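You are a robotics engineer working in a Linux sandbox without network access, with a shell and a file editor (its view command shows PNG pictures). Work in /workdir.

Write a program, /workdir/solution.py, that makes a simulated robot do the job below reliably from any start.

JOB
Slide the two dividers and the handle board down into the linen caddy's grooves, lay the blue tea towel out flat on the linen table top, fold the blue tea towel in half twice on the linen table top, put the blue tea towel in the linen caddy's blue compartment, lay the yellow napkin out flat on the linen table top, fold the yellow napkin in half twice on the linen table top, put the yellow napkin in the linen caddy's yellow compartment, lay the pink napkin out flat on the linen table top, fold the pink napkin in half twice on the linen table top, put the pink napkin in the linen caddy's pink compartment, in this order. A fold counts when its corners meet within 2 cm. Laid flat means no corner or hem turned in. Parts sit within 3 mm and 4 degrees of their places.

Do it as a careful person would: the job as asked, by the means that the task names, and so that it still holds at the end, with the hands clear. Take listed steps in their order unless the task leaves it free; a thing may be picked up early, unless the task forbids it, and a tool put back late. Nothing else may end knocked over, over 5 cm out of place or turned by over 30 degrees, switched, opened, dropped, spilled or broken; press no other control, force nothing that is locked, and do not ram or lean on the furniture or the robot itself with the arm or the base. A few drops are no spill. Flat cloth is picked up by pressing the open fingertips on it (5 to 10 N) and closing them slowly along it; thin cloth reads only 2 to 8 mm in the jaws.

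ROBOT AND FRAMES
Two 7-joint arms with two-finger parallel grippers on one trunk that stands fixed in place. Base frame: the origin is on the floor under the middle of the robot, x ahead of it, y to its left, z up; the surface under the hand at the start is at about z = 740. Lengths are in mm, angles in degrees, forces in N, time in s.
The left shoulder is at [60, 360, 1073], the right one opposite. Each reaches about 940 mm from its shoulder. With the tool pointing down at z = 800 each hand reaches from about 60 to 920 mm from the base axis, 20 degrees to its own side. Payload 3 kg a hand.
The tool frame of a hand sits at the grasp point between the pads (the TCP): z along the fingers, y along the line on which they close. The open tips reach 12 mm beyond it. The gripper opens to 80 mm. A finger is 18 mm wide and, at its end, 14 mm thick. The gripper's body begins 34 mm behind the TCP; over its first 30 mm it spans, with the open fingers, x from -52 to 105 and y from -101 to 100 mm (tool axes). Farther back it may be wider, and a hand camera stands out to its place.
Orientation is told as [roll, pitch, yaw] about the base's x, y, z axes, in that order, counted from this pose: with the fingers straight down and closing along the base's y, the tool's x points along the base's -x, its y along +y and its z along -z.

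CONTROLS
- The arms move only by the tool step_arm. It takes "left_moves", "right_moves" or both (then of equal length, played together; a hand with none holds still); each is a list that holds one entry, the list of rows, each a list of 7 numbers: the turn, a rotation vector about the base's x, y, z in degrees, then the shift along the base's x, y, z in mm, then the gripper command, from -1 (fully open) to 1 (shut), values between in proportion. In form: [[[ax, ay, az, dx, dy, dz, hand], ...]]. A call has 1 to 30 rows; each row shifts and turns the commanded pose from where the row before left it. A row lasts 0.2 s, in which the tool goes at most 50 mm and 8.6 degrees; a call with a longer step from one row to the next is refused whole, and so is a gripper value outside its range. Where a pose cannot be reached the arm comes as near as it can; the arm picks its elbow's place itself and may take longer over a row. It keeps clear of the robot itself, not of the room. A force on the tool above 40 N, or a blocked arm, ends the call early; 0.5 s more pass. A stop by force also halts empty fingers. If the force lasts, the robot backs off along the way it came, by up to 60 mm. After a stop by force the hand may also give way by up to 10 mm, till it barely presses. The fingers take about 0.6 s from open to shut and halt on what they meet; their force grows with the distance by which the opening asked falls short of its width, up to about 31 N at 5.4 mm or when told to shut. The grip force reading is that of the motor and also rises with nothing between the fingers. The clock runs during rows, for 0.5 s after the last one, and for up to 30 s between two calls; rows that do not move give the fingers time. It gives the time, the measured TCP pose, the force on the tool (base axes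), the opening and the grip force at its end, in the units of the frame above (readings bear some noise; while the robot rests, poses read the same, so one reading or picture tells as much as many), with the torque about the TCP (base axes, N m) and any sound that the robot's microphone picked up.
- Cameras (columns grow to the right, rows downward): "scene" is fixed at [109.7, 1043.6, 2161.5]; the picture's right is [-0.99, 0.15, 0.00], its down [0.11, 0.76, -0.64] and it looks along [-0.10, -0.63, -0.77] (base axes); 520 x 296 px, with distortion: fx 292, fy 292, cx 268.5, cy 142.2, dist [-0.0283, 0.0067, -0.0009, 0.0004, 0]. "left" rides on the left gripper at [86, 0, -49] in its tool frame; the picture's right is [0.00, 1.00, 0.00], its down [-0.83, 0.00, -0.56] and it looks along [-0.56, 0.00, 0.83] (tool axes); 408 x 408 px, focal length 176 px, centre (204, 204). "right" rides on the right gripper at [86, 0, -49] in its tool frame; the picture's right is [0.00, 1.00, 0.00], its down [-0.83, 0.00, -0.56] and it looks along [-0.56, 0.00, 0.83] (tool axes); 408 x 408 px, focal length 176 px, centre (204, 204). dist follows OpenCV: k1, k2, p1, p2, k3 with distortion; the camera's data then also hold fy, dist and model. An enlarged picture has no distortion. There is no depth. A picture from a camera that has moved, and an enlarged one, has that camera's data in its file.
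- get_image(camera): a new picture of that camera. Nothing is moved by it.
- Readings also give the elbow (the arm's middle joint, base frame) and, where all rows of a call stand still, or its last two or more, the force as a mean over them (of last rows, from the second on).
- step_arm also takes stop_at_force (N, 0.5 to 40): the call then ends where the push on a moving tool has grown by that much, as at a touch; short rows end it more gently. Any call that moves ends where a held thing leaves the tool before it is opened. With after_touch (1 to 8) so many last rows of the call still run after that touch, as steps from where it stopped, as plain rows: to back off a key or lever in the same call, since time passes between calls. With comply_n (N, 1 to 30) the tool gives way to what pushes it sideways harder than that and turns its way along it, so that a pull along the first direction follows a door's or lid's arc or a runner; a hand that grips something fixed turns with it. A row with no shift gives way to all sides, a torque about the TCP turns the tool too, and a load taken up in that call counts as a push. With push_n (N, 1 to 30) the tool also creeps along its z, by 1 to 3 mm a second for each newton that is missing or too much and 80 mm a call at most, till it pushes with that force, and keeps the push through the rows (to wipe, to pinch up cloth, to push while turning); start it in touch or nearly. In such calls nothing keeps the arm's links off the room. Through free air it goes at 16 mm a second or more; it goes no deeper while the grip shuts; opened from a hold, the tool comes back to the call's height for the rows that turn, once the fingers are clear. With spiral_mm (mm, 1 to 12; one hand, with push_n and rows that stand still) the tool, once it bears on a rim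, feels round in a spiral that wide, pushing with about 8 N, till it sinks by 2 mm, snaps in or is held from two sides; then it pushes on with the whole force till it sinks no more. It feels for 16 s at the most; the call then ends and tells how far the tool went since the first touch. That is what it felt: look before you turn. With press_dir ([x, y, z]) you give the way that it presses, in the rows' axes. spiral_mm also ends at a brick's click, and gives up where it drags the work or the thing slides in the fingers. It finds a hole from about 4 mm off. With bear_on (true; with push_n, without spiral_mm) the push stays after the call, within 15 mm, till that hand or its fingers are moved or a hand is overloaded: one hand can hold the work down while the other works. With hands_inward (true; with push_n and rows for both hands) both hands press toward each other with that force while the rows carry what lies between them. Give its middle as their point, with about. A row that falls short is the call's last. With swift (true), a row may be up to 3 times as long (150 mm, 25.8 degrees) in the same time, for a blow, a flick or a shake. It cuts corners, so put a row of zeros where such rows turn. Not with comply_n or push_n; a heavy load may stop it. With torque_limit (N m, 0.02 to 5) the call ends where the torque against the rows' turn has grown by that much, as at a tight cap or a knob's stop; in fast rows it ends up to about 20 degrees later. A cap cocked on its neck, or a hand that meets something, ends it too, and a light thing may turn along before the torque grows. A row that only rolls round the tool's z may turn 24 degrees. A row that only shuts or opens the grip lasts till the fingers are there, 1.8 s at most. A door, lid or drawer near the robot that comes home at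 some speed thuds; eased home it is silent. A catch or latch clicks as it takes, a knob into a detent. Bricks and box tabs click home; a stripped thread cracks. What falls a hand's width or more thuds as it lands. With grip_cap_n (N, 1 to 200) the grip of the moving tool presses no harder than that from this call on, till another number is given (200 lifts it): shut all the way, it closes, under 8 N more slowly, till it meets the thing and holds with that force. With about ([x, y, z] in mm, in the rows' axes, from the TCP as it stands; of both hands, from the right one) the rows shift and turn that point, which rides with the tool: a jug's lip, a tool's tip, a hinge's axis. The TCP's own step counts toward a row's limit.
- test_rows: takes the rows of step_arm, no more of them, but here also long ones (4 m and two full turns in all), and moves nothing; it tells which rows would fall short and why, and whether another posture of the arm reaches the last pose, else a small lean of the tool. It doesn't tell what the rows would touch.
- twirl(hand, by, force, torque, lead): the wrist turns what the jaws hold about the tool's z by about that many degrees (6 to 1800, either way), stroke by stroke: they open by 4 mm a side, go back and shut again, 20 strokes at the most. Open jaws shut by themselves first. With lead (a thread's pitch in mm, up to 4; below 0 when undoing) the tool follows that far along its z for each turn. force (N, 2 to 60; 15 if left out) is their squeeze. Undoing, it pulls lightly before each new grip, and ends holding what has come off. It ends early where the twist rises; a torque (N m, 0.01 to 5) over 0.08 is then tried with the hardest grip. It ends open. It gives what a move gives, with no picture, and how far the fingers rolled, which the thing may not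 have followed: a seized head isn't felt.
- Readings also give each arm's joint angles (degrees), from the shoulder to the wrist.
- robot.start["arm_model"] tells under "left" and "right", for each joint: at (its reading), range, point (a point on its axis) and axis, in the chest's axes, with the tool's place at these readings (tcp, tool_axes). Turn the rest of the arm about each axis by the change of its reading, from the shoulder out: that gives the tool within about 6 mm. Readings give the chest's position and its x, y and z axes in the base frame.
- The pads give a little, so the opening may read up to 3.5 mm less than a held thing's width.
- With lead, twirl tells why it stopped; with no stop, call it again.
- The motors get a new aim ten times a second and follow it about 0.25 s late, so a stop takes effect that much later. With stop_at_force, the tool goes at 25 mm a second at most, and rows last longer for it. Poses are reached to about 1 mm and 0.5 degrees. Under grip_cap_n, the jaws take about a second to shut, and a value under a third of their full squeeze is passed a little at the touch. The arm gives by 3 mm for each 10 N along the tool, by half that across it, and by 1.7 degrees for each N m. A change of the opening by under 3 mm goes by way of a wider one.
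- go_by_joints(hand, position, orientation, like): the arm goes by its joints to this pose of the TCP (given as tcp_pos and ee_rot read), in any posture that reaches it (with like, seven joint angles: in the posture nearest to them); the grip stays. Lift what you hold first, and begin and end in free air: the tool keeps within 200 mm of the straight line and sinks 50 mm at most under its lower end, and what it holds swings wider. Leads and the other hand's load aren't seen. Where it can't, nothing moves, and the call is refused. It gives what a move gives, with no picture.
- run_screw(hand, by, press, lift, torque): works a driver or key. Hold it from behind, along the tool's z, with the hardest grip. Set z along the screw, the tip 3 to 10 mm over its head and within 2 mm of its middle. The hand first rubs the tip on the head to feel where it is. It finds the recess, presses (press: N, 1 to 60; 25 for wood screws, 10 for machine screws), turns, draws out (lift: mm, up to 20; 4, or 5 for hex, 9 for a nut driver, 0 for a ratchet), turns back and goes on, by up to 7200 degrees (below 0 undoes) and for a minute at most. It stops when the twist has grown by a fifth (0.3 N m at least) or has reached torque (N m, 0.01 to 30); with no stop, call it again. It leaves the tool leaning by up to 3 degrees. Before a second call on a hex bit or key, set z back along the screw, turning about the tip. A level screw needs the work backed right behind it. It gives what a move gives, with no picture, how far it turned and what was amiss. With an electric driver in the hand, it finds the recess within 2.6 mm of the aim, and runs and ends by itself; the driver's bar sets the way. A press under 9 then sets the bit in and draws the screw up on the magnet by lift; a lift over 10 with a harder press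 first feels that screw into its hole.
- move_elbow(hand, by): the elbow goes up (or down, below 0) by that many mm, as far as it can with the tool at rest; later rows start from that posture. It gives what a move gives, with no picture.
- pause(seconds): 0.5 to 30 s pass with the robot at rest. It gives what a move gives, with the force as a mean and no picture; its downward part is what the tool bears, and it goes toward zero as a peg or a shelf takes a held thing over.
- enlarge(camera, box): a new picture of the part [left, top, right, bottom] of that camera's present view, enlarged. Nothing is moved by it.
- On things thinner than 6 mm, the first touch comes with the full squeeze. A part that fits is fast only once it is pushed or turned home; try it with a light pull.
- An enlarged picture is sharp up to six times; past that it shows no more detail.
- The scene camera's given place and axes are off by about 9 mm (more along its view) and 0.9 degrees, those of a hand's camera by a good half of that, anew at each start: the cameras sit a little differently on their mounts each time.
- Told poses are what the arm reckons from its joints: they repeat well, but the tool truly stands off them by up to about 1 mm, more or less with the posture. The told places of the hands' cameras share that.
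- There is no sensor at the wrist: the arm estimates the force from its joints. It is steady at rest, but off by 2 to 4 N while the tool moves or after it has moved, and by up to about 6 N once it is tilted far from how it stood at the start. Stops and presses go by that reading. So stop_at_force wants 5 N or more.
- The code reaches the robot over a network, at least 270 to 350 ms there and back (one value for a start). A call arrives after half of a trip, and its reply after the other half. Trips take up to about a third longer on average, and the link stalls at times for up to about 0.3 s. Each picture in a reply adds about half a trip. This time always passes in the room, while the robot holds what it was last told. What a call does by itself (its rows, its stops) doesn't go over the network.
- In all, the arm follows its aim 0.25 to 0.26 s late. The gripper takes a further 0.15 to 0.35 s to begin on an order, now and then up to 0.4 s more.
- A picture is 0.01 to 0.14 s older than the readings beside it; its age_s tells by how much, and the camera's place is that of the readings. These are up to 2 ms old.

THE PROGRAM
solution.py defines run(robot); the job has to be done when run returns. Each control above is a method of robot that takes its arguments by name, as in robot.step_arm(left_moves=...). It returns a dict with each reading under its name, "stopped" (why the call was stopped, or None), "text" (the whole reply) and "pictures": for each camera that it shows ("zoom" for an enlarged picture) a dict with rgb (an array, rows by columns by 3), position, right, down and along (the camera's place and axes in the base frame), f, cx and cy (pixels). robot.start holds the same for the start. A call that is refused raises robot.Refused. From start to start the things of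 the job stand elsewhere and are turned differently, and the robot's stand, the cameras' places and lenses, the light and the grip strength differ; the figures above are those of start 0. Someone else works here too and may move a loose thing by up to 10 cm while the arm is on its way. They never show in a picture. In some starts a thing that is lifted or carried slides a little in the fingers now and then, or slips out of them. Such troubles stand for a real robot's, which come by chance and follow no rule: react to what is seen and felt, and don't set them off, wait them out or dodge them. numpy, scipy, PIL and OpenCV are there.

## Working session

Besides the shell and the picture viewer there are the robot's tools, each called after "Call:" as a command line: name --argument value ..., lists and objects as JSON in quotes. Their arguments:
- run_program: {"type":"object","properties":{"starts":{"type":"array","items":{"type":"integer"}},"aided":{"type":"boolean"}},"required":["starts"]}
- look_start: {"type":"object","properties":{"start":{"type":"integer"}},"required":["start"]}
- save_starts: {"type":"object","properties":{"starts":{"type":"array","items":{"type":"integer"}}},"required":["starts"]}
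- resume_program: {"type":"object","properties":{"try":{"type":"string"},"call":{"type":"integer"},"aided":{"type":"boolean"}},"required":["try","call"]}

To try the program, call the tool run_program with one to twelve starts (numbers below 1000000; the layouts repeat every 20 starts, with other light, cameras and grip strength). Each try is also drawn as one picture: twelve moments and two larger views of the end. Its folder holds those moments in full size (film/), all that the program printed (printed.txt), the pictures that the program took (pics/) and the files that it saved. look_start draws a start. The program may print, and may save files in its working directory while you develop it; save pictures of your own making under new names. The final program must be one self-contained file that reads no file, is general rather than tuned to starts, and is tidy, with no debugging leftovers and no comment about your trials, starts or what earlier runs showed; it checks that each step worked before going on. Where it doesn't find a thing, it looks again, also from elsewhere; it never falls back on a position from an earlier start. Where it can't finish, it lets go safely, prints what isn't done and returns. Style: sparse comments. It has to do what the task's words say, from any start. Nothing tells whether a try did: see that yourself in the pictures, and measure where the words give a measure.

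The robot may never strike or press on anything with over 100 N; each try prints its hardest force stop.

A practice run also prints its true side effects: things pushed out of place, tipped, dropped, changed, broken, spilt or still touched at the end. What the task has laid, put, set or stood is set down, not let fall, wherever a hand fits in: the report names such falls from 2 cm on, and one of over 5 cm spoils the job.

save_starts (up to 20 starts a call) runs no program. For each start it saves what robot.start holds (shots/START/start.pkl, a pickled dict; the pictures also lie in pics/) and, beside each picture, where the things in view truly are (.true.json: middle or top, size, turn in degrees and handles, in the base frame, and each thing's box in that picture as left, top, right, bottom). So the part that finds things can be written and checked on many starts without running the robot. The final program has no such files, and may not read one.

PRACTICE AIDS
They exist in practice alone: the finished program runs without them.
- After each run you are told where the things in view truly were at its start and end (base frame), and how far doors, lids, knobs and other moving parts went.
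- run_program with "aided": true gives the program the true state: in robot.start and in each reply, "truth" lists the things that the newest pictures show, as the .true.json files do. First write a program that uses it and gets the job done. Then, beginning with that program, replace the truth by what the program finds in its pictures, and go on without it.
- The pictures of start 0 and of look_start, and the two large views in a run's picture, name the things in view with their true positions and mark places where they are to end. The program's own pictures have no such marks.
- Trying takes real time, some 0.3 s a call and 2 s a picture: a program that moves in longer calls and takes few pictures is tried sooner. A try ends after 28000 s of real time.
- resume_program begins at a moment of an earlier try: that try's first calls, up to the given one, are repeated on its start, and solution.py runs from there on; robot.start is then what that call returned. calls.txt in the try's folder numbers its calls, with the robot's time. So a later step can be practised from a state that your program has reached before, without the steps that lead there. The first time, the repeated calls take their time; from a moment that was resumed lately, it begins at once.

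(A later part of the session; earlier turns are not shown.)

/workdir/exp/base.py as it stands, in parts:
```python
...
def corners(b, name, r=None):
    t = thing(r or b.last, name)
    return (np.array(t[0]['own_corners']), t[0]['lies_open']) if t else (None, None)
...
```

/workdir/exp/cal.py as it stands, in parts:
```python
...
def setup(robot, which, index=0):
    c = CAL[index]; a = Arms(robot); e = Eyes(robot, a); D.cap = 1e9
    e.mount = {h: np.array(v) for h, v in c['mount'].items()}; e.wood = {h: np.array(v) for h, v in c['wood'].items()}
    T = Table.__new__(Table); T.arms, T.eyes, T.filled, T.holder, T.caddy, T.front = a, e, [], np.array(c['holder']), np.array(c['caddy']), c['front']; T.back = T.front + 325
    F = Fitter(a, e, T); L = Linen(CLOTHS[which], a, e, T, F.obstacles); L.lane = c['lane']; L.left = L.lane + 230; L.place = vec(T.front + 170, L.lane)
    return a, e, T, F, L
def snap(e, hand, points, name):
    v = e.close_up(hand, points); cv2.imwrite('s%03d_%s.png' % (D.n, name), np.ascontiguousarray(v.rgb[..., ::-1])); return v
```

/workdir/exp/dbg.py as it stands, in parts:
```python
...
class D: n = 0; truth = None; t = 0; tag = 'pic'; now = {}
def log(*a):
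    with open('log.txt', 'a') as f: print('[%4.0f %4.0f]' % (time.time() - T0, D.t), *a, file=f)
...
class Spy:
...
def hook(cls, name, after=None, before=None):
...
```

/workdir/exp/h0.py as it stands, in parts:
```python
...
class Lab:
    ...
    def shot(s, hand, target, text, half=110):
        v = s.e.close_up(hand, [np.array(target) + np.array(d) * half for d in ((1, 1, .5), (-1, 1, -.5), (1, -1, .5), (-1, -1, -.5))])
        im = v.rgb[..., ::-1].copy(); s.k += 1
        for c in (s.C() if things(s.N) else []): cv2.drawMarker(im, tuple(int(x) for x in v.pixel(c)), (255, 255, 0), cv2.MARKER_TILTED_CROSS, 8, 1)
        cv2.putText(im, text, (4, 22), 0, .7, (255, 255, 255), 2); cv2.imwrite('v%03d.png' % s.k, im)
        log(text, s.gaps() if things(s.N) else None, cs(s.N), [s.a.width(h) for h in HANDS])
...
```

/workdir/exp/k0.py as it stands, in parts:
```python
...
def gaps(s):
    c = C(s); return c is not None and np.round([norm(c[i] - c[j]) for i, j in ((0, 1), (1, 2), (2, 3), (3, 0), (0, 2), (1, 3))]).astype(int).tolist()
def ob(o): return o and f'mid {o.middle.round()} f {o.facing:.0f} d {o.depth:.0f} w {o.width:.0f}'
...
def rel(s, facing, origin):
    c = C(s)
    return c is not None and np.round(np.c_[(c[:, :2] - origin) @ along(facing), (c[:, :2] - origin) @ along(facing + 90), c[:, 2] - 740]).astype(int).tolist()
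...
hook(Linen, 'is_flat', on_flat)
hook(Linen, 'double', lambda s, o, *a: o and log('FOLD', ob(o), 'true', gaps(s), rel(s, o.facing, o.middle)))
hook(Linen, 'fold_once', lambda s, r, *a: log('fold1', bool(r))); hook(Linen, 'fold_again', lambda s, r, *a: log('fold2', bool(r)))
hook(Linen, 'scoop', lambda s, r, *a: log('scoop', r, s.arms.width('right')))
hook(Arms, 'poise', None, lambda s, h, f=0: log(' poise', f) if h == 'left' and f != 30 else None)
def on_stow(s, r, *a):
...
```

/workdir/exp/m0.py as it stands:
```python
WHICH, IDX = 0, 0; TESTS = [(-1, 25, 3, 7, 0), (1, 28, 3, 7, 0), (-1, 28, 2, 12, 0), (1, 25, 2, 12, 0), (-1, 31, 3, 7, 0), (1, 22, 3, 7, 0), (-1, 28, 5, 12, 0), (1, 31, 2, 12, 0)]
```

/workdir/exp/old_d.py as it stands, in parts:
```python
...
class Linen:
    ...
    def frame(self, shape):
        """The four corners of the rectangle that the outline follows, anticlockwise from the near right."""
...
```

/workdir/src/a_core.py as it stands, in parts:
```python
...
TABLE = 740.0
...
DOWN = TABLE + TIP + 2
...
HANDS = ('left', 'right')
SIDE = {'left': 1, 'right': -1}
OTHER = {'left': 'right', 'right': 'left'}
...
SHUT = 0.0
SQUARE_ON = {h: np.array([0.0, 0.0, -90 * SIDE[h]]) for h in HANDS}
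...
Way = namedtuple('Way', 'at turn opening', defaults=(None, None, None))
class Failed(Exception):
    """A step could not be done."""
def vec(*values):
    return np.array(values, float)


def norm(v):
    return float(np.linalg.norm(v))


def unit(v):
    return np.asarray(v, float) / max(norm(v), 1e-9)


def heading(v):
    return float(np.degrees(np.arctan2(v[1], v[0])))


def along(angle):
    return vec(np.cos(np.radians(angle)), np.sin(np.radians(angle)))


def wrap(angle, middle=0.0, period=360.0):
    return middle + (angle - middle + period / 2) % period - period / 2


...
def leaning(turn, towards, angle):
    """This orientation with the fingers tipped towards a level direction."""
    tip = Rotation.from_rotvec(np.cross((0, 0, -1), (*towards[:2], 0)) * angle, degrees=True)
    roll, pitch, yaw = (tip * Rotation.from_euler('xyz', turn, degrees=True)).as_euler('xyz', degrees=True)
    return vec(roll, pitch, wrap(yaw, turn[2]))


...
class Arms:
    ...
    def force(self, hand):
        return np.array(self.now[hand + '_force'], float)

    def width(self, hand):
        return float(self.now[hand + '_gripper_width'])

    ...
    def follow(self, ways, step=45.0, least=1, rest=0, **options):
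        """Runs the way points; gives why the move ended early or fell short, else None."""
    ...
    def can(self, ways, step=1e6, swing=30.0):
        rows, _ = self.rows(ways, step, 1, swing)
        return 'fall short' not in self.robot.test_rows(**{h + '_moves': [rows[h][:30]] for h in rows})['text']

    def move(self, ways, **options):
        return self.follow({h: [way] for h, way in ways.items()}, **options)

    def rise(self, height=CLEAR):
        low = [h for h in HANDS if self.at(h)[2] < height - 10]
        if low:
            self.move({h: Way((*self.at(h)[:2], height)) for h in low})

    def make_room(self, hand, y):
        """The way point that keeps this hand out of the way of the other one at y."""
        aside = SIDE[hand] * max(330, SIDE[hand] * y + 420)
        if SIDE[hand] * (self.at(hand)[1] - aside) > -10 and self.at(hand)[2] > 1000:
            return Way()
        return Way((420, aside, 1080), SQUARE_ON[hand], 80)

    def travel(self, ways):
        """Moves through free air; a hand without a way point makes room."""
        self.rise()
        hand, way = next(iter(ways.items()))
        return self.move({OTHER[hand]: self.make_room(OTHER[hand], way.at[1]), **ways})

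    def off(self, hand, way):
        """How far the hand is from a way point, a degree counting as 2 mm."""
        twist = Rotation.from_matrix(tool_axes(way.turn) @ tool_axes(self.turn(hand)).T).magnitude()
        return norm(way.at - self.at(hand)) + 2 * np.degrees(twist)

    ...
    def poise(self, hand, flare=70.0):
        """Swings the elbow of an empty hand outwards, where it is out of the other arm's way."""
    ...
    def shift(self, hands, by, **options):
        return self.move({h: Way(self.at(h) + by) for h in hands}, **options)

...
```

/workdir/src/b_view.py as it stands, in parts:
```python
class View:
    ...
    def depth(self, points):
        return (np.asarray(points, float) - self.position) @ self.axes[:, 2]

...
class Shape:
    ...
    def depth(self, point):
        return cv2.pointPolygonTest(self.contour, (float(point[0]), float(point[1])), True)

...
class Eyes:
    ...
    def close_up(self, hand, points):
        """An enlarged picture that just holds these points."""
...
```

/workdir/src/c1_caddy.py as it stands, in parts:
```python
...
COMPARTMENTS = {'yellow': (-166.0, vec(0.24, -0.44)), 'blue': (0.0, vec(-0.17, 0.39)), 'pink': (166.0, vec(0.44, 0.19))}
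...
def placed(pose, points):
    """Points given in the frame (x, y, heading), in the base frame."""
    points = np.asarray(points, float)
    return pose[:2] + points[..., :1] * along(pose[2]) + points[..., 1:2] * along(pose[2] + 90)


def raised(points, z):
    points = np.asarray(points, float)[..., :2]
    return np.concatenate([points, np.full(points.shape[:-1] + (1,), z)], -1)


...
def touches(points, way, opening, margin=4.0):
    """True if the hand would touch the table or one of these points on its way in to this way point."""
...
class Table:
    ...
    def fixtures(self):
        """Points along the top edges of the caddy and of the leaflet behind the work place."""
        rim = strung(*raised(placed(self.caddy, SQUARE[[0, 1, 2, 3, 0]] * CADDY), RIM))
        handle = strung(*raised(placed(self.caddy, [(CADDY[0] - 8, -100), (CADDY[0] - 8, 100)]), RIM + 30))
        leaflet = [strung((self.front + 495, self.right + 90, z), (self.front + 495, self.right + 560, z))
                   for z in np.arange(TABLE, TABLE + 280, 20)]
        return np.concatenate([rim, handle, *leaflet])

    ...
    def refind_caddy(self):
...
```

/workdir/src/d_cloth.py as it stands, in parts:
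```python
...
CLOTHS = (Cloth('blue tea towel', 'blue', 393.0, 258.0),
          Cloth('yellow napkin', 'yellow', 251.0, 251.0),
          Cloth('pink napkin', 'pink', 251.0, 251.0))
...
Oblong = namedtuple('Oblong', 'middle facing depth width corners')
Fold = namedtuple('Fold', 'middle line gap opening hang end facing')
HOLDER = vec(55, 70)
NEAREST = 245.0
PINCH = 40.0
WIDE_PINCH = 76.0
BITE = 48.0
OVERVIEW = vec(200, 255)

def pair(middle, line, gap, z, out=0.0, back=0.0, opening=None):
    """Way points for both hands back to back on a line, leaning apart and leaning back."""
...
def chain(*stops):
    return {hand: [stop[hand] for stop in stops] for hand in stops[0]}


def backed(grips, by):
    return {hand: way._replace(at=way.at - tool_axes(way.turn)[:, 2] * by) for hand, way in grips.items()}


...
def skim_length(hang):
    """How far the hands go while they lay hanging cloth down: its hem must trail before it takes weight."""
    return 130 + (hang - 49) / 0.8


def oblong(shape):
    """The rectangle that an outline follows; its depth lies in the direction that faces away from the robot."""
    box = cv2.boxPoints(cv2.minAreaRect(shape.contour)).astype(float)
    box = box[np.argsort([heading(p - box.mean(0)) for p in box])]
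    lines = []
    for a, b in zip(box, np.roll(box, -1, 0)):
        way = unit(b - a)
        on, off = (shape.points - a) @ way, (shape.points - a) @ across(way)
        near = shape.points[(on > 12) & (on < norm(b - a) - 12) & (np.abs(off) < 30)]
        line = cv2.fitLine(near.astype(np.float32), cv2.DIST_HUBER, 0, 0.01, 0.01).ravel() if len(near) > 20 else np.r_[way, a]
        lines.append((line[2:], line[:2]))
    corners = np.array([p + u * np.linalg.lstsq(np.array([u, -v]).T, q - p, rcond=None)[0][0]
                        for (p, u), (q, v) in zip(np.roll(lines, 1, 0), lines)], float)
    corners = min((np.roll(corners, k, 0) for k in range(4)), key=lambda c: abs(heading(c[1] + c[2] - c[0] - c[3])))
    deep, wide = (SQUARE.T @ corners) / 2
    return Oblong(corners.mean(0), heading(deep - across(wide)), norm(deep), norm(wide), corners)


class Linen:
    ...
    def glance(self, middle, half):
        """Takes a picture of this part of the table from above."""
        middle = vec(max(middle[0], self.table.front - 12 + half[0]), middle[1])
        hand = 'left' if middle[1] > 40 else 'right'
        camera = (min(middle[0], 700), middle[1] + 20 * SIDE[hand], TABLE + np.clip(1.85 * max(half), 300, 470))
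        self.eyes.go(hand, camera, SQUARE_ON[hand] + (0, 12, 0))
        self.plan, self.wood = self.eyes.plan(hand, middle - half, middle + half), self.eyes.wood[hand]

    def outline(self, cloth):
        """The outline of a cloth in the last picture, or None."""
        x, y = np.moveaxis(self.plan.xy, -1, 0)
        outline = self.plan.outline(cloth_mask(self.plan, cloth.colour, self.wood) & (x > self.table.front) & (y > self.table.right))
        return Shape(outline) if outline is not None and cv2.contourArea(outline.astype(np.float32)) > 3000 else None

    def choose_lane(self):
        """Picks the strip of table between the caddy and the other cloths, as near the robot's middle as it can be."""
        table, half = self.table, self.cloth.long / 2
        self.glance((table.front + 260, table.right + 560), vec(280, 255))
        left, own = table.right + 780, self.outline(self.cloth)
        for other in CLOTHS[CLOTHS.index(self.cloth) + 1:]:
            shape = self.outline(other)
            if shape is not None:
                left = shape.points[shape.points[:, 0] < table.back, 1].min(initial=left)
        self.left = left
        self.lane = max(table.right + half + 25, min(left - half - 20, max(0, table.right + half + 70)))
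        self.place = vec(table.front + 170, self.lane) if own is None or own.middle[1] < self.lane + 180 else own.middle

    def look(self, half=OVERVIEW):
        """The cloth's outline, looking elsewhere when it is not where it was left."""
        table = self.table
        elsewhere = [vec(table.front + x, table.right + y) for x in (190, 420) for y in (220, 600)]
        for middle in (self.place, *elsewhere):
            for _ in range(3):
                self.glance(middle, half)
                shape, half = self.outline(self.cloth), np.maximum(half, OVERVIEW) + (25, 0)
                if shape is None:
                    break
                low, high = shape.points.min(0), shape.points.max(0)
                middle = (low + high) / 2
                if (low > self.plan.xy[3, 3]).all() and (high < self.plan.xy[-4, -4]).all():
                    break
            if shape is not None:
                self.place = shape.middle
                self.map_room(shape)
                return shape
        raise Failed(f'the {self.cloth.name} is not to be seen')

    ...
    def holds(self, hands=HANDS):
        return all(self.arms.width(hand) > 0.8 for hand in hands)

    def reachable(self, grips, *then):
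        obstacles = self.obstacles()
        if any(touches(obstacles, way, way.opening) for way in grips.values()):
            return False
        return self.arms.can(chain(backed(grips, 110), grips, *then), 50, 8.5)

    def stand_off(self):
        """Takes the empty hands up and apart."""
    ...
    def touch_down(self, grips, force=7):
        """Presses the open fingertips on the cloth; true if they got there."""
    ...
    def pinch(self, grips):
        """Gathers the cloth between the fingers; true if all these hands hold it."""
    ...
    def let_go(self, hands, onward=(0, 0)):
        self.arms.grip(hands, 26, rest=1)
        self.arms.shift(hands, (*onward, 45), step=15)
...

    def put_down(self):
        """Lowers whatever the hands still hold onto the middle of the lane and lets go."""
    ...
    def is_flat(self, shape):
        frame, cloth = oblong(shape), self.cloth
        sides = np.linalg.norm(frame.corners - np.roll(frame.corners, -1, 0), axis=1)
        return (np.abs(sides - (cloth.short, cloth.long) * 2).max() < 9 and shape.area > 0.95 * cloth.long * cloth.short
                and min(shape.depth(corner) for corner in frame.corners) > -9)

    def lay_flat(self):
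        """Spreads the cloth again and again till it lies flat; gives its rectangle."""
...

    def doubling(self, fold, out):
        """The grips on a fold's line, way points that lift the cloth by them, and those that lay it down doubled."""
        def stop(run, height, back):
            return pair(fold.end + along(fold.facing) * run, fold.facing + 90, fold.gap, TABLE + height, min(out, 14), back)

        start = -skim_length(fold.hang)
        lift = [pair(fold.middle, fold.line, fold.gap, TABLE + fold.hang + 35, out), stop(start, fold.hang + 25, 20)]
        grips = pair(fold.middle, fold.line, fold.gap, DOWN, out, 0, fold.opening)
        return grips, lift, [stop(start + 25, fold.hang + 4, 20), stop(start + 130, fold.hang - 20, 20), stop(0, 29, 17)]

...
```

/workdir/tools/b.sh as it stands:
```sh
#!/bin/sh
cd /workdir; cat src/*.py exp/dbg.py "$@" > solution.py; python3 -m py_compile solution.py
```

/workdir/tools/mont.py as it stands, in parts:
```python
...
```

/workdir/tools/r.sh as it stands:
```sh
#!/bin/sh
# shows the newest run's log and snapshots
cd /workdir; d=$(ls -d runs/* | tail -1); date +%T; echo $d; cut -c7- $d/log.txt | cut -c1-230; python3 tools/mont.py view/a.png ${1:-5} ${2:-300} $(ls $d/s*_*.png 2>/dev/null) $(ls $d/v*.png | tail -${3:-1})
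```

```bash
cd /workdir; cp src/d_cloth.py exp/old_d_cloth_ctx7.py; python3 - <<'E'
import re
s = open('src/d_cloth.py').read()
a = s.index("    def doubling(self, fold, out):")
s = s[:a] + '''    def doubling(self, flat, end, out):
        """Grips on the cloth's middle line, way points that lift it by them, and those that lay it down doubled."""
        hang, gap, line = (self.cloth.short - PINCH) / 2 + 12, flat.width - 60, flat.facing + 90

        def stop(run, height, back):
            return pair(end + (run, 0), 90, gap, TABLE + height, out, back)

        start = -skim_length(hang)
        lift = [pair(flat.middle, line, gap, TABLE + hang + 35, out), stop(start, hang + 25, 20)]
        lay = [stop(start + 25, hang + 4, 20), stop(start + 130, hang - 20, 20), stop(0, 29, 17)]
        return pair(flat.middle, line, gap, DOWN, out, 0, PINCH), lift, lay

    def line_up(self, flat, end):
        """Brings the arms into postures in which they can make the first fold; gives its way points, or None."""
        self.arms.rise()
        for flare in (30, 120, 70):
            self.arms.follow(chain(pair(flat.middle, 90, 400, TABLE + 280, 5, 0, PINCH),
                                   pair(flat.middle, 90, max(flat.width - 60, 280), TABLE + 240, 5)))
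            for hand in HANDS:
                self.arms.poise(hand, flare)
            for out in (-3, 4, 10):
                grips, lift, lay = self.doubling(flat, end, out)
                if self.reachable(grips, *lift, *lay):
                    return grips, lift, lay
        return None

    def measure(self, middle, depth, width):
        """The rectangle that the folded cloth covers, or None if it is not of this size."""
        self.place = middle
        found = oblong(self.look(vec(depth / 2 + 70, width / 2 + 45)))
        return found if abs(found.depth - depth) < 16 and abs(found.width - width) < 16 else None

    def fold_once(self, flat):
        """Lifts the flat cloth by its middle line and lays it down as a strip; gives the strip, or None."""
        arms, cloth, table = self.arms, self.cloth, self.table
        end = vec(np.clip(470, table.front + 150, table.front + 185) + cloth.short / 4 - 5,
                  max(self.lane, table.right + ELBOW_ROOM + cloth.long / 2))
        ways = self.line_up(flat, end)
        if ways is None or not self.pinch(ways[0]):
            return None
        _, lift, lay = ways
        arms.follow(chain(*lift), step=25, rest=2)
        if not self.holds() or any(arms.off(hand, lift[-1][hand]) > 15 for hand in HANDS):
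            return self.put_down()
        arms.follow(chain(*lay), step=15)
        self.let_go(HANDS, (25, 0))
        self.stand_off()
        self.tail = vec(-1, 0)
        return self.measure(end + (15 - cloth.short / 4, 0), cloth.short / 2, cloth.long)

    def scoop(self, hand, bite):
        """Takes all the layers at a hem: one fingertip rests on them while the other pushes them into the jaws."""
        arms, grip = self.arms, bite.grip
        arms.travel(backed({hand: grip}, 110))
        if not self.touch_down({hand: grip}):
            return False
        start, inward = arms.at(hand), raised(bite.inward, -np.sin(np.radians(bite.lean)))
        for _ in range(4):
            ladder = np.arange(9, arms.width(hand) - 3, 4.5)[::-1]
            ways = [Way(start + inward * (grip.opening - w) / 2, None, w) for w in ladder]
            if not ways or not arms.follow({hand: ways}, least=2, rest=1):
                break
        arms.follow({hand: [Way(arms.at(hand) + (0, 0, 4)), Way(opening=SHUT)]})
        if arms.width(hand) > 8:
            arms.grip([hand], SHUT, rest=2)
        return self.holds([hand])

    def turning_over(self, hem, goal, bite):
        """Way points that take a strip's end over to its other end, and those that leave it there."""
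        length, upright = norm(goal - hem), vec(0, 0, bite.grip.turn[2])

        def stop(run, height, lean, opening=None):
            return Way(raised(hem + bite.inward * run, TABLE + height), leaning(upright, -bite.inward, lean), opening)

        top, last = length / 2 - bite.depth - 5, length - TUNE['short']
        carry = [stop(bite.depth + 10, 35, 0), stop(length / 2 - 15, top, 0), stop(length / 2 + 15, top, 8),
                 stop(last - 55, 48, 15), stop(last, 26, 15)]
        return carry, [stop(last, 26, 15, 22), stop(last + 2, 27, 15), stop(last + 14, 40, 10), stop(last + 20, 70, 0)]

    def fold_again(self, strip):
        """Turns the strip's left end over onto its right end; gives the packet, or None."""
        arms, goal, hem = self.arms, strip.corners[:2].mean(0), strip.corners[2:].mean(0)
        bite = hem_bite(hem, unit(goal - hem), *TUNE['fold'])
        carry, leave = self.turning_over(hem, goal, bite)
        for hand in sorted(HANDS, key=lambda h: -SIDE[h] * strip.middle[1]):
            arms.rise()
            arms.move({OTHER[hand]: arms.make_room(OTHER[hand], goal[1] if hand == 'left' else hem[1])})
            if self.reachable({hand: bite.grip}, *({hand: way} for way in carry)):
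                break
        else:
            return None
        if not self.scoop(hand, bite):
            self.let_go([hand])
            return None
        arms.follow({hand: carry}, step=15)
        arms.follow({hand: leave}, step=8, least=2)
        return self.measure(goal + (hem - goal) / 4, strip.depth, strip.width / 2)

    def stowing(self, length, tilt):
        """Way points that draw the hanging packet over the caddy's wall and lay it in its compartment."""
        caddy, hang = self.table.caddy, length - 24
        track = ((160, hang + 70, 0, 0), (140, hang + 35, 0, 0), (70, 0.8 * hang + 25, 10, 0.5), (10, 0.55 * hang + 20, 15, 1),
                 (30 - length / 2, 43, 15, 1))
        return [Way(raised(placed(caddy, (COMPARTMENTS[self.cloth.colour][0], y)), TABLE + z),
                    leaning(leaning(vec(0, 0, caddy[2]), along(caddy[2] + 90), lean), along(caddy[2]), tilt * (part if tilt < 0 else 1)))
                for y, z, lean, part in track]

    def stow(self, packet):
        """Carries the packet into its compartment by the end where its corners meet; true if it was let go there."""
        arms, table, hang = self.arms, self.table, packet.width - 24
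        table.refind_caddy()
        routes = (self.stowing(packet.width, tilt) for tilt in (0, -8, 8, 14, -14, 20))
        route = next((r for r in routes if not touches(self.fixtures(), r[-1], 26) and arms.can({'right': r})), None)
        if route is None:
            raise Failed(f'the {self.cloth.colour} compartment is out of reach')
        bite = hem_bite(packet.corners[:2].mean(0), along(packet.facing + 90), *TUNE['stow'])
        if not self.scoop('right', bite):
            self.let_go(['right'])
            return False
        at, upright = arms.at('right'), vec(0, 0, bite.grip.turn[2])
        arms.follow({'right': [Way(raised(at[:2] + bite.inward * hang * part, DOWN + z), upright)
                               for part, z in ((0.25, hang / 2), (0.7, hang), (0.7, hang + 60))]}, step=20)
        if self.holds(['right']):
            arms.move({'right': route[0]}, step=25, rest=2)
        if not self.holds(['right']):
            self.let_go(['right'])
            return False
        arms.follow({'right': route[1:]}, step=15)
        self.let_go(['right'], -along(table.caddy[2] + 90) * 15)
        return True

    def put_away(self):
        self.choose_lane()
        for _ in range(5):
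            strip = self.fold_once(self.lay_flat())
            packet = strip and self.fold_again(strip)
            if packet and self.stow(packet):
                return self.table.filled.append(self.cloth.colour)
        raise Failed(f'the {self.cloth.name} would not fold neatly')


TUNE = dict(fold=(27, 5), stow=(45, 6.5), short=6)
'''
s = s.replace("Fold = namedtuple('Fold', 'middle line gap opening hang end facing')\n", "Bite = namedtuple('Bite', 'grip inward depth lean')\n")
s = s.replace("WIDE_PINCH = 76.0\nBITE = 48.0\n", "ELBOW_ROOM = 120.0\n")
s = s.replace('''def oblong(shape):''', '''def hem_bite(hem, inward, depth, lean):
    """The grip astride a hem that leans just enough for its outer fingertip to reach the table."""
    opening = depth + 14
    turn = leaning(vec(0, 0, wrap(heading(inward) + 90, 0, 180)), inward, lean)
    height = DOWN + (opening / 2 + 14) * np.sin(np.radians(lean))
    return Bite(Way(raised(hem + inward * (depth - opening / 2), height), turn, opening), inward, depth, lean)


def oblong(shape):''')
a, b = s.index("    def choose_lane(self):"), s.index("    def look(self, half")
s = s[:a] + '''    def choose_lane(self):
        """Clears a lane between the caddy and the other cloths, as near the robot's middle as it can be."""
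        table, half = self.table, self.cloth.long / 2
        needed = table.right + ELBOW_ROOM + self.cloth.long + 20
        for attempt in range(4):
            self.glance((table.front + 260, table.right + 560), vec(280, 255))
            others = [shape for shape in map(self.outline, CLOTHS[CLOTHS.index(self.cloth) + 1:]) if shape]
            near = [(point, shape) for shape in others for point in shape.points if point[0] < table.back - 20]
            point, shape = min(near, key=lambda item: item[0][1], default=((0, table.right + 780), None))
            if point[1] > needed or attempt == 3:
                break
            self.shove(point + unit(shape.middle - point) * 40, needed - point[1] + 30)
        self.left, own = point[1], self.outline(self.cloth)
        self.lane = max(table.right + half + 25, min(self.left - half - 20, max(0, table.right + half + 70)))
        self.place = vec(table.front + 170, self.lane) if own is None or own.middle[1] < self.lane + 180 else own.middle

    def shove(self, spot, by):
        """Presses on a cloth that lies in the way and slides it to the left."""
        grip = {'left': Way(raised(spot, DOWN + 3), SQUARE_ON['left'], 30)}
        self.arms.travel(backed(grip, 110))
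        if self.reachable(grip):
            self.touch_down(grip, 6)
            self.arms.shift(grip, (0, by, 0), step=15, push_n=6)
        self.arms.rise()

''' + s[b:]
s = s.replace("for corner in frame.corners) > -9)", "for corner in frame.corners) > -7)")
open('src/d_cloth.py', 'w').write(s)
k = open('exp/k0.py').read()
k = k.replace("hook(Linen, 'double', lambda s, o, *a: o and log('FOLD', ob(o), 'true', gaps(s), rel(s, o.facing, o.middle)))\n",
 "def on_measure(s, r, *a):\n    o = oblong(D.last[1]); log('FOLD', bool(r), ob(o), np.round([D.last[1].depth(c) for c in o.corners]), 'true', gaps(s), rel(s, o.facing, o.middle))\nhook(Linen, 'measure', on_measure); hook(Linen, 'shove', None, lambda s, p, by: log('shove', p.round(), round(by)))\n")
k = k.replace("hook(Linen, 'fold_once', lambda s, r, *a: log('fold1', bool(r))); hook(Linen, 'fold_again', lambda s, r, *a: log('fold2', bool(r)))\n", "")
k = k.replace("hook(Linen, 'scoop', lambda s, r, *a: log('scoop', r, s.arms.width('right')))\n", '''def shot(s, h, name):
    p = s.arms.at(h); D.tag = name; v = s.eyes.close_up(h, [p + (x, y, z) for x in (-75, 60) for y in (-70, 70) for z in (20, -25)])
    cv2.imwrite('s%03d_%s.png' % (D.n, name), np.ascontiguousarray(v.rgb[..., ::-1])); log(' ', name, s.arms.width(h), gaps(s), rel(s, 0, p[:2]))
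def on_scoop(s, r, h, b): log('scoop', h, b.depth, b.lean, r); shot(s, h, 'scooped')
hook(Linen, 'scoop', on_scoop)
hook(Arms, 'follow', None, lambda a, ways, *r: shot(D.linen, next(iter(ways)), 'down') if len(ways) == 1 and next(iter(ways.values()))[0].opening == 22 else None)
hook(Linen, '__init__', lambda s, *a: setattr(D, 'linen', s))
''')
open('exp/k0.py', 'w').write(k)
E
cat > exp/m9.py <<'E'
def run(robot):
    robot = Spy(robot); a, e, T, F, L = setup(robot, WHICH, IDX)
    o = oblong(L.look(vec(150, 240))); log('strip', ob(o), gaps(L))
    L.shove(o.middle + along(o.facing + 90) * 100, 32)
    o = L.measure(o.middle, 129, 393)
    p = L.fold_again(o) or oblong(D.last[1])
    L.stow(p)
E
tools/b.sh exp/k0.py exp/cal.py exp/m0.py exp/m9.py
```

```text
(no output)
```

Call:
resume_program --try "040_start164" --call 161 --aided true

```text
start 164: the program ran to its end; ended at 490 s after 50 calls; force stops 0; side effects: ln end on the floor; ln divider0 on the floor; ln divider1 on the floor; picture: runs/052_start164/film.png
truly, at the start (base frame, mm): caddy handle board middle [771.0, -183.0, 780.0], turned -86.0 degrees; white divider middle [695.0, -188.0, 765.0], turned -86.0 degrees; white divider middle [733.0, -186.0, 765.0], turned -86.0 degrees; blue tea towel middle [550.0, -93.0, 756.0], its own corners [[515.0, -39.0, 741.0], [432.0, -131.0, 741.0], [628.0, -135.0, 741.0], [572.0, 33.0, 741.0]], 41% lying open; linen table top top [674.0, -111.0, 740.0], turned -90.0 degrees; linen caddy's blue compartment top [626.0, -495.0, 748.0], turned -90.0 degrees; yellow napkin middle [477.0, 221.0, 757.0], its own corners [[418.0, 308.0, 741.0], [379.0, 180.0, 741.0], [504.0, 148.0, 741.0], [598.0, 246.0, 741.0]], 31% lying open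; linen caddy's yellow compartment top [460.0, -495.0, 748.0], turned -90.0 degrees; pink napkin middle [741.0, 259.0, 757.0], its own corners [[762.0, 385.0, 769.0], [744.0, 314.0, 741.0], [786.0, 149.0, 741.0], [654.0, 245.0, 741.0]], 32% lying open; linen caddy's pink compartment top [792.0, -495.0, 748.0], turned -90.0 degrees; linen caddy middle [626.0, -495.0, 779.0], turned -90.0 degrees; slotted holder middle [733.0, -186.0, 748.0], turned -86.0 degrees
truly, at the end (base frame, mm): blue tea towel middle [642.0, -463.0, 765.0], its own corners [[592.0, -569.0, 755.0], [602.0, -586.0, 762.0], [613.0, -439.0, 755.0], [600.0, -476.0, 749.0]], 27% lying open; linen table top top [674.0, -111.0, 740.0], turned -90.0 degrees; linen caddy's blue compartment top [626.0, -495.0, 748.0], turned -90.0 degrees; yellow napkin middle [476.0, 222.0, 757.0], its own corners [[418.0, 308.0, 741.0], [379.0, 180.0, 741.0], [501.0, 151.0, 741.0], [598.0, 246.0, 742.0]], 31% lying open; linen caddy's yellow compartment top [460.0, -495.0, 748.0], turned -90.0 degrees; pink napkin middle [741.0, 259.0, 757.0], its own corners [[762.0, 385.0, 769.0], [744.0, 314.0, 741.0], [786.0, 149.0, 741.0], [654.0, 245.0, 741.0]], 32% lying open; linen caddy's pink compartment top [792.0, -495.0, 748.0], turned -90.0 degrees; linen caddy middle [626.0, -495.0, 779.0], turned -90.0 degrees; slotted holder middle [733.0, -185.0, 748.0], turned -86.0 degrees
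```

```bash
cd /workdir; tools/r.sh 3 400 3 2>&1 | head -40
```

```text
05:57:14
runs/052_start164
 388] look 1 blue area 0.51 open 0.52
 388] strip mid [494. -80.] f 8 d 131 w 399 [391, 6, 397, 5, 395, 392]
 388] shove [480.  19.] 32
 406] look 2 blue area 0.51 open 0.52
 406] FOLD True mid [494. -52.] f 8 d 131 w 399 [-5.  0.  1. -5.] true [390, 6, 396, 4, 395, 392] [[-63, -196, 1], [-62, 194, 1], [-57, 198, 1], [-59, -198, 1]]
 421] STOP stopped in row 14 (right hand): the held thing left the tool; the commanded pose is now th ['right_moves'] 
 423] scoop right 27 5 True
 423]   scooped 2.0 [391, 3, 395, 4, 393, 393] [[-13, -382, 1], [-57, 7, 1], [-55, 9, 1], [-9, -383, 1]]
 432]   down 2.0 [18, 123, 138, 5, 137, 17] [[-63, -12, 1], [-54, 2, 8], [-52, 125, 3], [-58, -13, 1]]
 440] look 5 blue area 0.30 open 0.29
 440] FOLD False mid [ 493. -147.] f 3 d 159 w 212 [-46.  -3.  -1.  -9.] true [18, 123, 138, 5, 137, 17] [[-42, -106, 1], [-32, -93, 9], [-23, 30, 3], [-37, -108, 1]]
 460] STOP stopped in row 18 (right hand): the held thing left the tool; the commanded pose is now th ['right_moves'] 
 468] scoop right 45 6.5 True
 468]   scooped 3.5 [11, 93, 116, 19, 104, 27] [[-26, -12, 15], [-26, -1, 14], [-35, 91, 3], [-21, -24, 1]]
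 489] STOW True [21, 148, 40, 94, 132, 111] [[-34, -76, 15], [-24, -93, 22], [-13, 54, 15], [-26, 17, 9]] caddy [ 625.5 -493.2    0.4]
```

View /workdir/view/a.png

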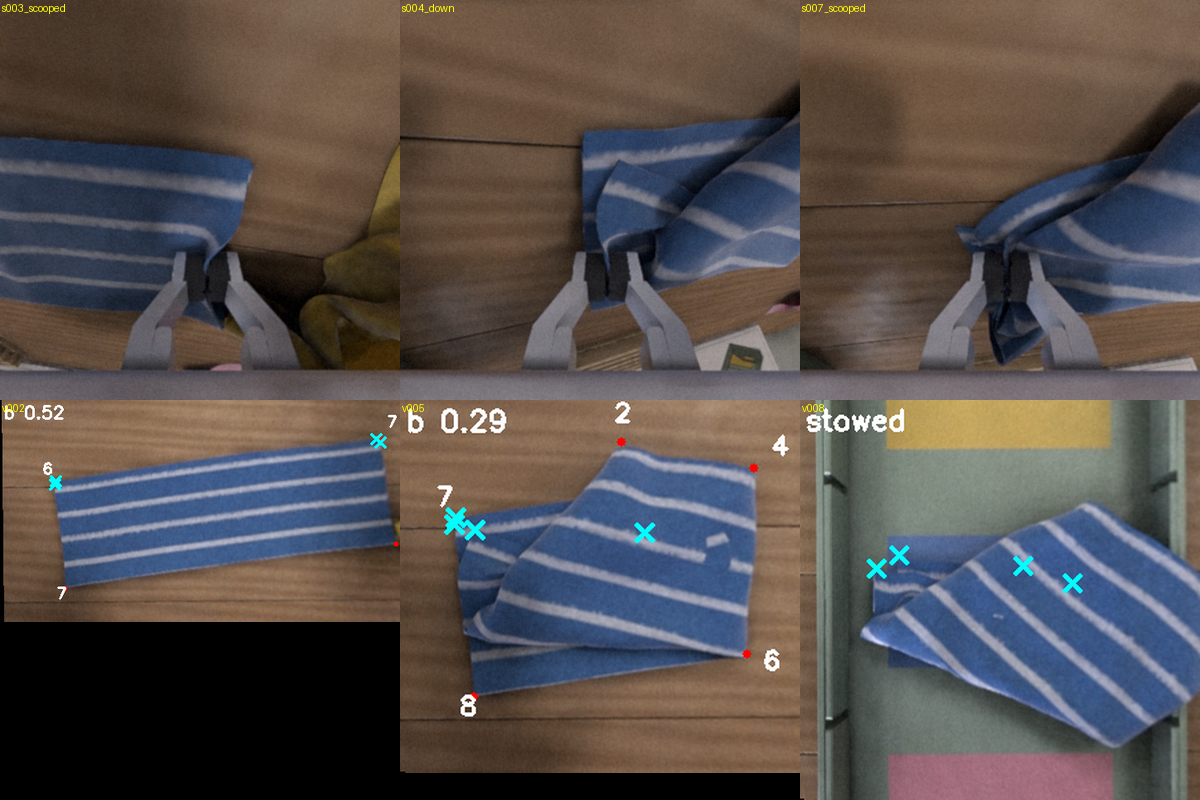

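```bash
cd /workdir; for r in 044 045 046 047; do echo == $r; grep -h '^\[' runs/${r}_*/log.txt | grep -v -E "look|STOP" | cut -c13-210 | head -22; done; sed -n 1,40p runs/047*/solution.py >/dev/null; tail -32 runs/047*/solution.py
```

```text
== 044
strip mid [494. -80.] f 8 d 131 w 399 [391, 6, 397, 5, 395, 392]
F 7 step 10 off 0 z 754.4 w 14.0 gather [61.  57.8] lateral [0.4 2.8 2.2 0.4] length [384.2 391. ]
F 14 step 10 off 0 z 754.2 w 14.4 gather [57.7 55. ] lateral [ 0.2  1.   2.5 -0.7] length [383.4 392.7]
F 22 step 10 off 0 z 754.3 w 14.4 gather [58.7 55.9] lateral [2.3 3.  3.4 1.3] length [382.3 392.4]
F 3 step 10 off 0 z 754.9 w 13.7 gather [47.2 40.7] lateral [-1.  -2.7  0.3 -2. ] length [378.6 394.1]
F 7 step 31 off 0 z 754.4 w 14.4 gather [48.9 43.4] lateral [ 1.4 -2.6  0.1  0.3] length [376.2 396.4]
F 7 step 4 off 0 z 754.2 w 13.7 gather [52.6 48.1] lateral [-0.3  0.3  2.8 -1.4] length [371.1 393.7]
F 7 step 10 off 40 z 754.0 w 14.4 gather [39.5 40.6] lateral [11.  11.4 11.2  9.9] length [372.5 396.1]
== 045
strip mid [494. -80.] f 8 d 131 w 399 [391, 6, 397, 5, 395, 392]
down 76.0 [391, 6, 397, 5, 395, 392] [[-35, -204, -14], [-89, 183, -14], [-85, 188, -14], [-30, -205, -14]]
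== 046
strip mid [494. -80.] f 8 d 131 w 399 [391, 6, 397, 5, 395, 392]
down 76.0 [391, 6, 397, 5, 395, 392] [[-35, -204, -13], [-89, 183, -13], [-85, 188, -13], [-30, -205, -13]]
 pinch True [('r', 3.1, 8, 755)] [(8, 754.3)]
shut 3.1 [328, 18, 346, 5, 344, 330] [[-39, -171, -14], [-85, 154, -14], [-78, 171, -14], [-34, -172, -14]]
lifted 3.1 [25, 41, 51, 10, 59, 23] [[-59, -22, -176], [-62, 3, -176], [-43, 27, -204], [-51, -17, -180]]
laid 3.1 [14, 45, 46, 11, 57, 9] [[-63, 150, -28], [-63, 164, -29], [-38, 201, -29], [-56, 159, -29]]
lifted 3.1 [19, 43, 50, 4, 53, 20] [[-58, -16, -176], [-63, 2, -176], [-42, 25, -205], [-56, -16, -180]]
laid 3.1 [13, 45, 49, 7, 56, 8] [[-63, 151, -29], [-63, 164, -29], [-37, 201, -29], [-59, 157, -29]]
lifted 3.1 [19, 44, 52, 5, 55, 20] [[-57, -17, -176], [-62, 1, -176], [-40, 27, -204], [-54, -17, -180]]
laid 3.1 [12, 47, 48, 8, 56, 8] [[-62, 152, -28], [-64, 164, -28], [-37, 202, -28], [-58, 160, -28]]
FOLD2 mid [ 495. -142.] f -1 d 128 w 225 [12, 47, 48, 8, 56, 8] [[-62, 68, 1], [-64, 80, 1], [-37, 118, 1], [-58, 75, 1]]
== 047
V 1 0 0 s0 [197. 194. 198. 198.] ladder 9.0 [32, 33, 33, 23] shut (3.1, 37.1, 2) [35, 34, 36, 23] up 3.1 [35, 31, 35, 20] high 3.1 [80, 73, 80, 58]
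V 2 0 0 s0 [200. 187. 195. 202.] ladder 8.2 [33, 31, 31, 24] shut (3.5, 11.4, 2) [35, 31, 34, 23] up 3.1 [35, 27, 34, 20] high 3.1 [83, 70, 81, 61]
V 3 0 0 s0 [199. 178. 196. 201.] ladder 9.4 [31, 27, 32, 23] shut (5.9, 0.1, 3) [33, 26, 34, 23] up 3.1 [34, 25, 34, 22] high 5.1 [63, 46, 63, 41]
V 4 0 0 s0 [199. 176. 194. 203.] ladder 76.0 [0, 0, 0, 0] shut (3.1, 28.6, 4) [35, 27, 34, 23] up 3.1 [35, 24, 34, 21] high 3.1 [81, 61, 79, 57]
V 5 0 0 s0 [199. 175. 194. 203.] ladder 12.5 [31, 25, 31, 20] shut (3.1, 37.1, 3) [34, 25, 33, 20] up 3.1 [34, 24, 33, 20] high 3.1 [82, 61, 82, 55]
V 0 0 0 s0 [197. 171. 192. 205.] ladder 8.2 [29, 24, 30, 22] shut (3.1, 26.7, 3) [33, 26, 32, 23] up 3.1 [34, 28, 33, 25] high 3.1 [85, 73, 83, 69]
    F = Fitter(a, e, T); L = Linen(CLOTHS[which], a, e, T, F.obstacles); L.lane = c['lane']; L.left = L.lane + 230; L.place = vec(T.front + 170, L.lane)
    return a, e, T, F, L
def snap(e, hand, points, name):
    v = e.close_up(hand, points); cv2.imwrite('s%03d_%s.png' % (D.n, name), np.ascontiguousarray(v.rgb[..., ::-1])); return v
TESTS = [(1, 0, 0), (2, 0, 0), (3, 0, 0), (4, 0, 0), (5, 0, 0), (0, 0, 0)]
def run(robot):
    robot = Spy(robot); a, e, T, F, L = setup(robot, 0, 0); h = 'right'
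    for variant, off, shift in TESTS:
        strip = oblong(L.look(vec(150, 240))); u = along(strip.facing + 90); v = along(strip.facing)
        a.move({'left': a.make_room('left', 100)})
        def state():
            robot.get_image(camera=h); c = C(L); p = (c[:, :2] - strip.middle) @ u * (-1, 1, 1, -1)
            return p[[0, 1, 3, 2]]
        grip = Way(raised(strip.middle + v * off + u * shift, DOWN), closing_along(h, strip.facing + 90), 76)
        if not L.touch_down({h: grip}, 7): log('no touch'); continue
        s0 = state()
        lad = [Way(opening=w) for w in np.linspace(76, 9, 8)[1:]]
        if variant != 4: a.follow({h: lad}, push_n=7, rest=2)
        s1 = state(); w1 = a.width(h); t = D.t
        if variant == 0: a.follow({h: [Way(a.at(h) + (0, 0, 3)), Way(opening=SHUT)]})
        if variant in (1, 4): a.follow({h: [Way(opening=SHUT)]}, push_n=7, rest=2)
        if variant == 2: a.follow({h: [Way(opening=SHUT)]}, push_n=7, rest=2, grip_cap_n=9)
        if variant == 3: a.follow({h: [Way(opening=5.5)]}, push_n=7, rest=2)
        if variant == 5: a.follow({h: [Way(opening=SHUT)]}, rest=2)
        s2 = state(); w2 = (a.width(h), a.now['right_finger_force'], round(D.t - t))
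        a.shift([h], (0, 0, 12), step=6); s3 = state(); w3 = a.width(h)
        a.shift([h], (0, 0, 75), step=25); s4 = state(); w4 = a.width(h)
        f = lambda s: np.round(s0 - s).astype(int).tolist()
        log('V', variant, off, shift, 's0', s0.round(), 'ladder', w1, f(s1), 'shut', w2, f(s2), 'up', w3, f(s3), 'high', w4, f(s4))
        a.shift([h], (0, 0, -70)); a.grip([h], 60, grip_cap_n=200); a.rise()
        g = pair(strip.middle, strip.facing + 90, 230, DOWN, -3, 0, 70)
        L.touch_down(g, 6); a.move({k: Way(a.at(k) + raised(u * SIDE[k] * 68, 0)) for k in HANDS}, step=12, push_n=6); a.rise()
```

```bash
cd /workdir; python3 - <<'E'
import cv2, numpy as np
a=cv2.imread('runs/052_start164/s004_down.png'); print(a.shape)
b=cv2.imread('runs/052_start164/s007_scooped.png')
h,w=a.shape[:2]
f=lambda im:cv2.resize(np.clip(im[int(h*.25):int(h*.92), int(w*.33):]*1.5,0,255).astype(np.uint8),(700,700),interpolation=cv2.INTER_CUBIC)
cv2.imwrite('view/a.png',np.hstack([f(a),f(b)]))
E
```

```text
(408, 408, 3)
```

View /workdir/view/a.png

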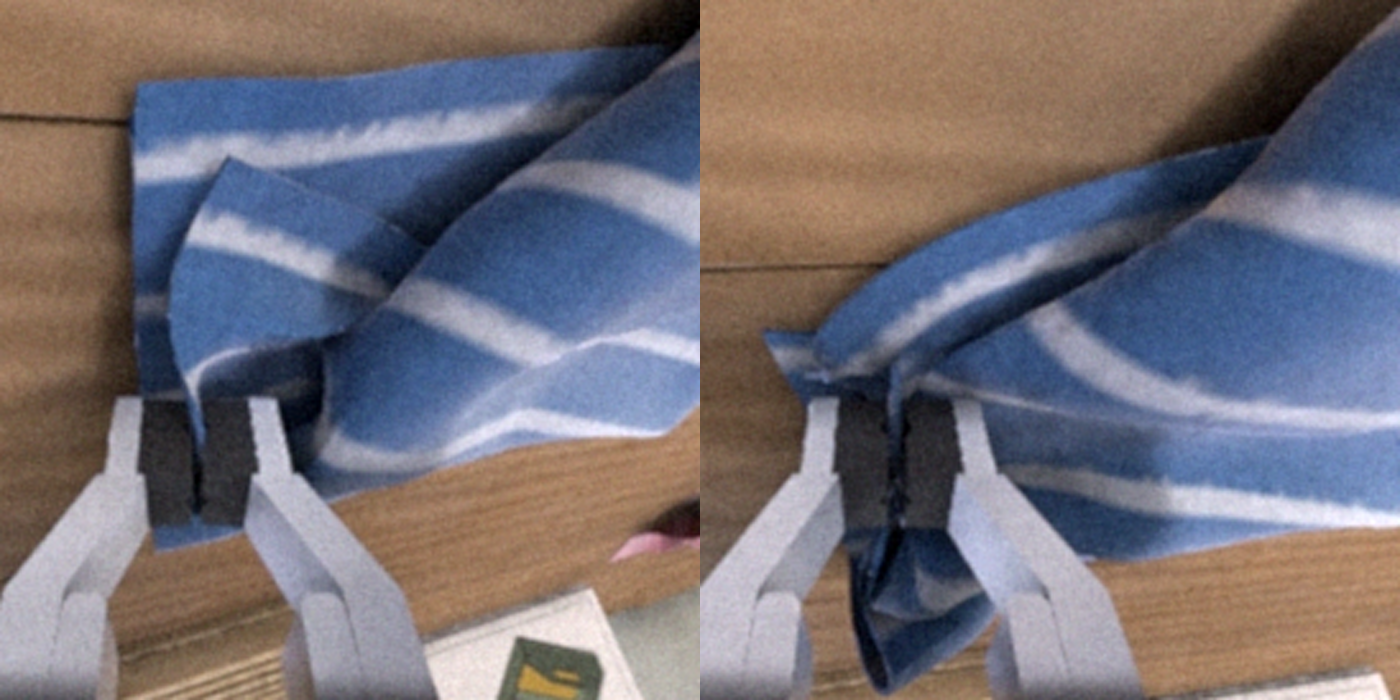

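```bash
cd /workdir; cat > exp/m9.py <<'E'
TESTS = [(30, 3.3, 0), (45, 2.6, 0), (45, 6, 0), (30, 6, 0), (45, 0.5, 0), (60, 2.2, 0)]
def run(robot):
    robot = Spy(robot); a, e, T, F, L = setup(robot, WHICH, IDX); h = 'right'
    o = oblong(L.look(vec(150, 240))); log('strip', ob(o), gaps(L), rel(L, o.facing, o.middle))
    a.move({'left': a.make_room('left', 250)})
    inward = along(o.facing)
    for k, (depth, lean, mode) in enumerate(TESTS):
        hem = o.middle - inward * o.depth / 2 + along(o.facing + 90) * (165 - 63 * k)
        opening = depth + 14; turn = leaning(vec(0, 0, 90 + o.facing), inward, lean)
        grip = Way(raised(hem + inward * (depth - opening / 2), DOWN + (opening / 2 + 14) * np.sin(np.radians(lean))), turn, opening)
        def see(n):
            p = a.at(h); snap(e, h, [p + (x, y, z) for x in (-42, 42) for y in (-25, 5) for z in (12, -14 if n < 3 else -45)], f'{depth}_{lean}')
            return (a.width(h), round(float(a.force(h)[2])), float(a.at(h)[2]), round(float(a.turn(h)[1]), 1))
        L.touch_down({h: grip}); start, inw = a.at(h), raised(inward, -np.sin(np.radians(lean))); out = [(float(start[2]), round(float(a.force(h)[2])))]
        lad = np.arange(9, opening - 3, 4.5)[::-1]; cut = 3 + (len(lad) - 3) // 2
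        for n, part in enumerate((lad[:cut], lad[cut:])):
            a.follow({h: [Way(start + inw * (opening - w) / 2, None, w) for w in part]}, least=2, rest=1); out.append(see(n))
        a.follow({h: [Way(a.at(h) + raised(inward * 3, 1), None, SHUT)]}); out.append(a.width(h))
        a.shift([h], raised(inward * 15, 30), step=10); out.append(see(3)); log(depth, lean, out)
        a.shift([h], raised(-inward * 40, -22), step=10); a.grip([h], 30); a.shift([h], raised(-inward * 10, 50))
        o2 = oblong(L.look(vec(150, 240))); hem2 = o2.middle; o = o._replace(middle=o.middle + inward * ((o2.middle + inward * o2.depth / 2 - o.middle) @ inward - o.depth / 2))
E
tools/b.sh exp/k0.py exp/cal.py exp/m0.py exp/m9.py
```

```text
(no output)
```

Call:
resume_program --try "040_start164" --call 161 --aided true

```text
start 164: the program ran to its end; ended at 558 s after 107 calls; force stops 2, the hardest at 40 N; side effects: ln end on the floor; ln divider0 on the floor; ln divider1 on the floor; picture: runs/053_start164/film.png
truly, at the start (base frame, mm): caddy handle board middle [771.0, -183.0, 780.0], turned -86.0 degrees; white divider middle [695.0, -188.0, 765.0], turned -86.0 degrees; white divider middle [733.0, -186.0, 765.0], turned -86.0 degrees; blue tea towel middle [550.0, -93.0, 756.0], its own corners [[515.0, -39.0, 741.0], [432.0, -131.0, 741.0], [628.0, -135.0, 741.0], [572.0, 33.0, 741.0]], 41% lying open; linen table top top [674.0, -111.0, 740.0], turned -90.0 degrees; linen caddy's blue compartment top [626.0, -495.0, 748.0], turned -90.0 degrees; yellow napkin middle [477.0, 221.0, 757.0], its own corners [[418.0, 308.0, 741.0], [379.0, 180.0, 741.0], [504.0, 148.0, 741.0], [598.0, 246.0, 741.0]], 31% lying open; linen caddy's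 yellow compartment top [460.0, -495.0, 748.0], turned -90.0 degrees; pink napkin middle [741.0, 259.0, 757.0], its own corners [[762.0, 385.0, 769.0], [744.0, 314.0, 741.0], [786.0, 149.0, 741.0], [654.0, 245.0, 741.0]], 32% lying open; linen caddy's pink compartment top [792.0, -495.0, 748.0], turned -90.0 degrees; linen caddy middle [626.0, -495.0, 779.0], turned -90.0 degrees; slotted holder middle [733.0, -186.0, 748.0], turned -86.0 degrees
truly, at the end (base frame, mm): blue tea towel middle [463.0, -67.0, 744.0], its own corners [[435.0, -256.0, 742.0], [364.0, 93.0, 741.0], [368.0, 91.0, 741.0], [458.0, -263.0, 741.0]], 48% lying open; linen table top top [674.0, -111.0, 740.0], turned -90.0 degrees; linen caddy's blue compartment top [626.0, -495.0, 748.0], turned -90.0 degrees; yellow napkin middle [477.0, 221.0, 757.0], its own corners [[418.0, 308.0, 741.0], [379.0, 180.0, 741.0], [504.0, 148.0, 741.0], [598.0, 246.0, 741.0]], 31% lying open; linen caddy's yellow compartment top [460.0, -495.0, 748.0], turned -90.0 degrees; pink napkin middle [741.0, 259.0, 757.0], its own corners [[762.0, 385.0, 769.0], [744.0, 314.0, 741.0], [786.0, 149.0, 741.0], [654.0, 245.0, 741.0]], 32% lying open; linen caddy's pink compartment top [792.0, -495.0, 748.0], turned -90.0 degrees
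```

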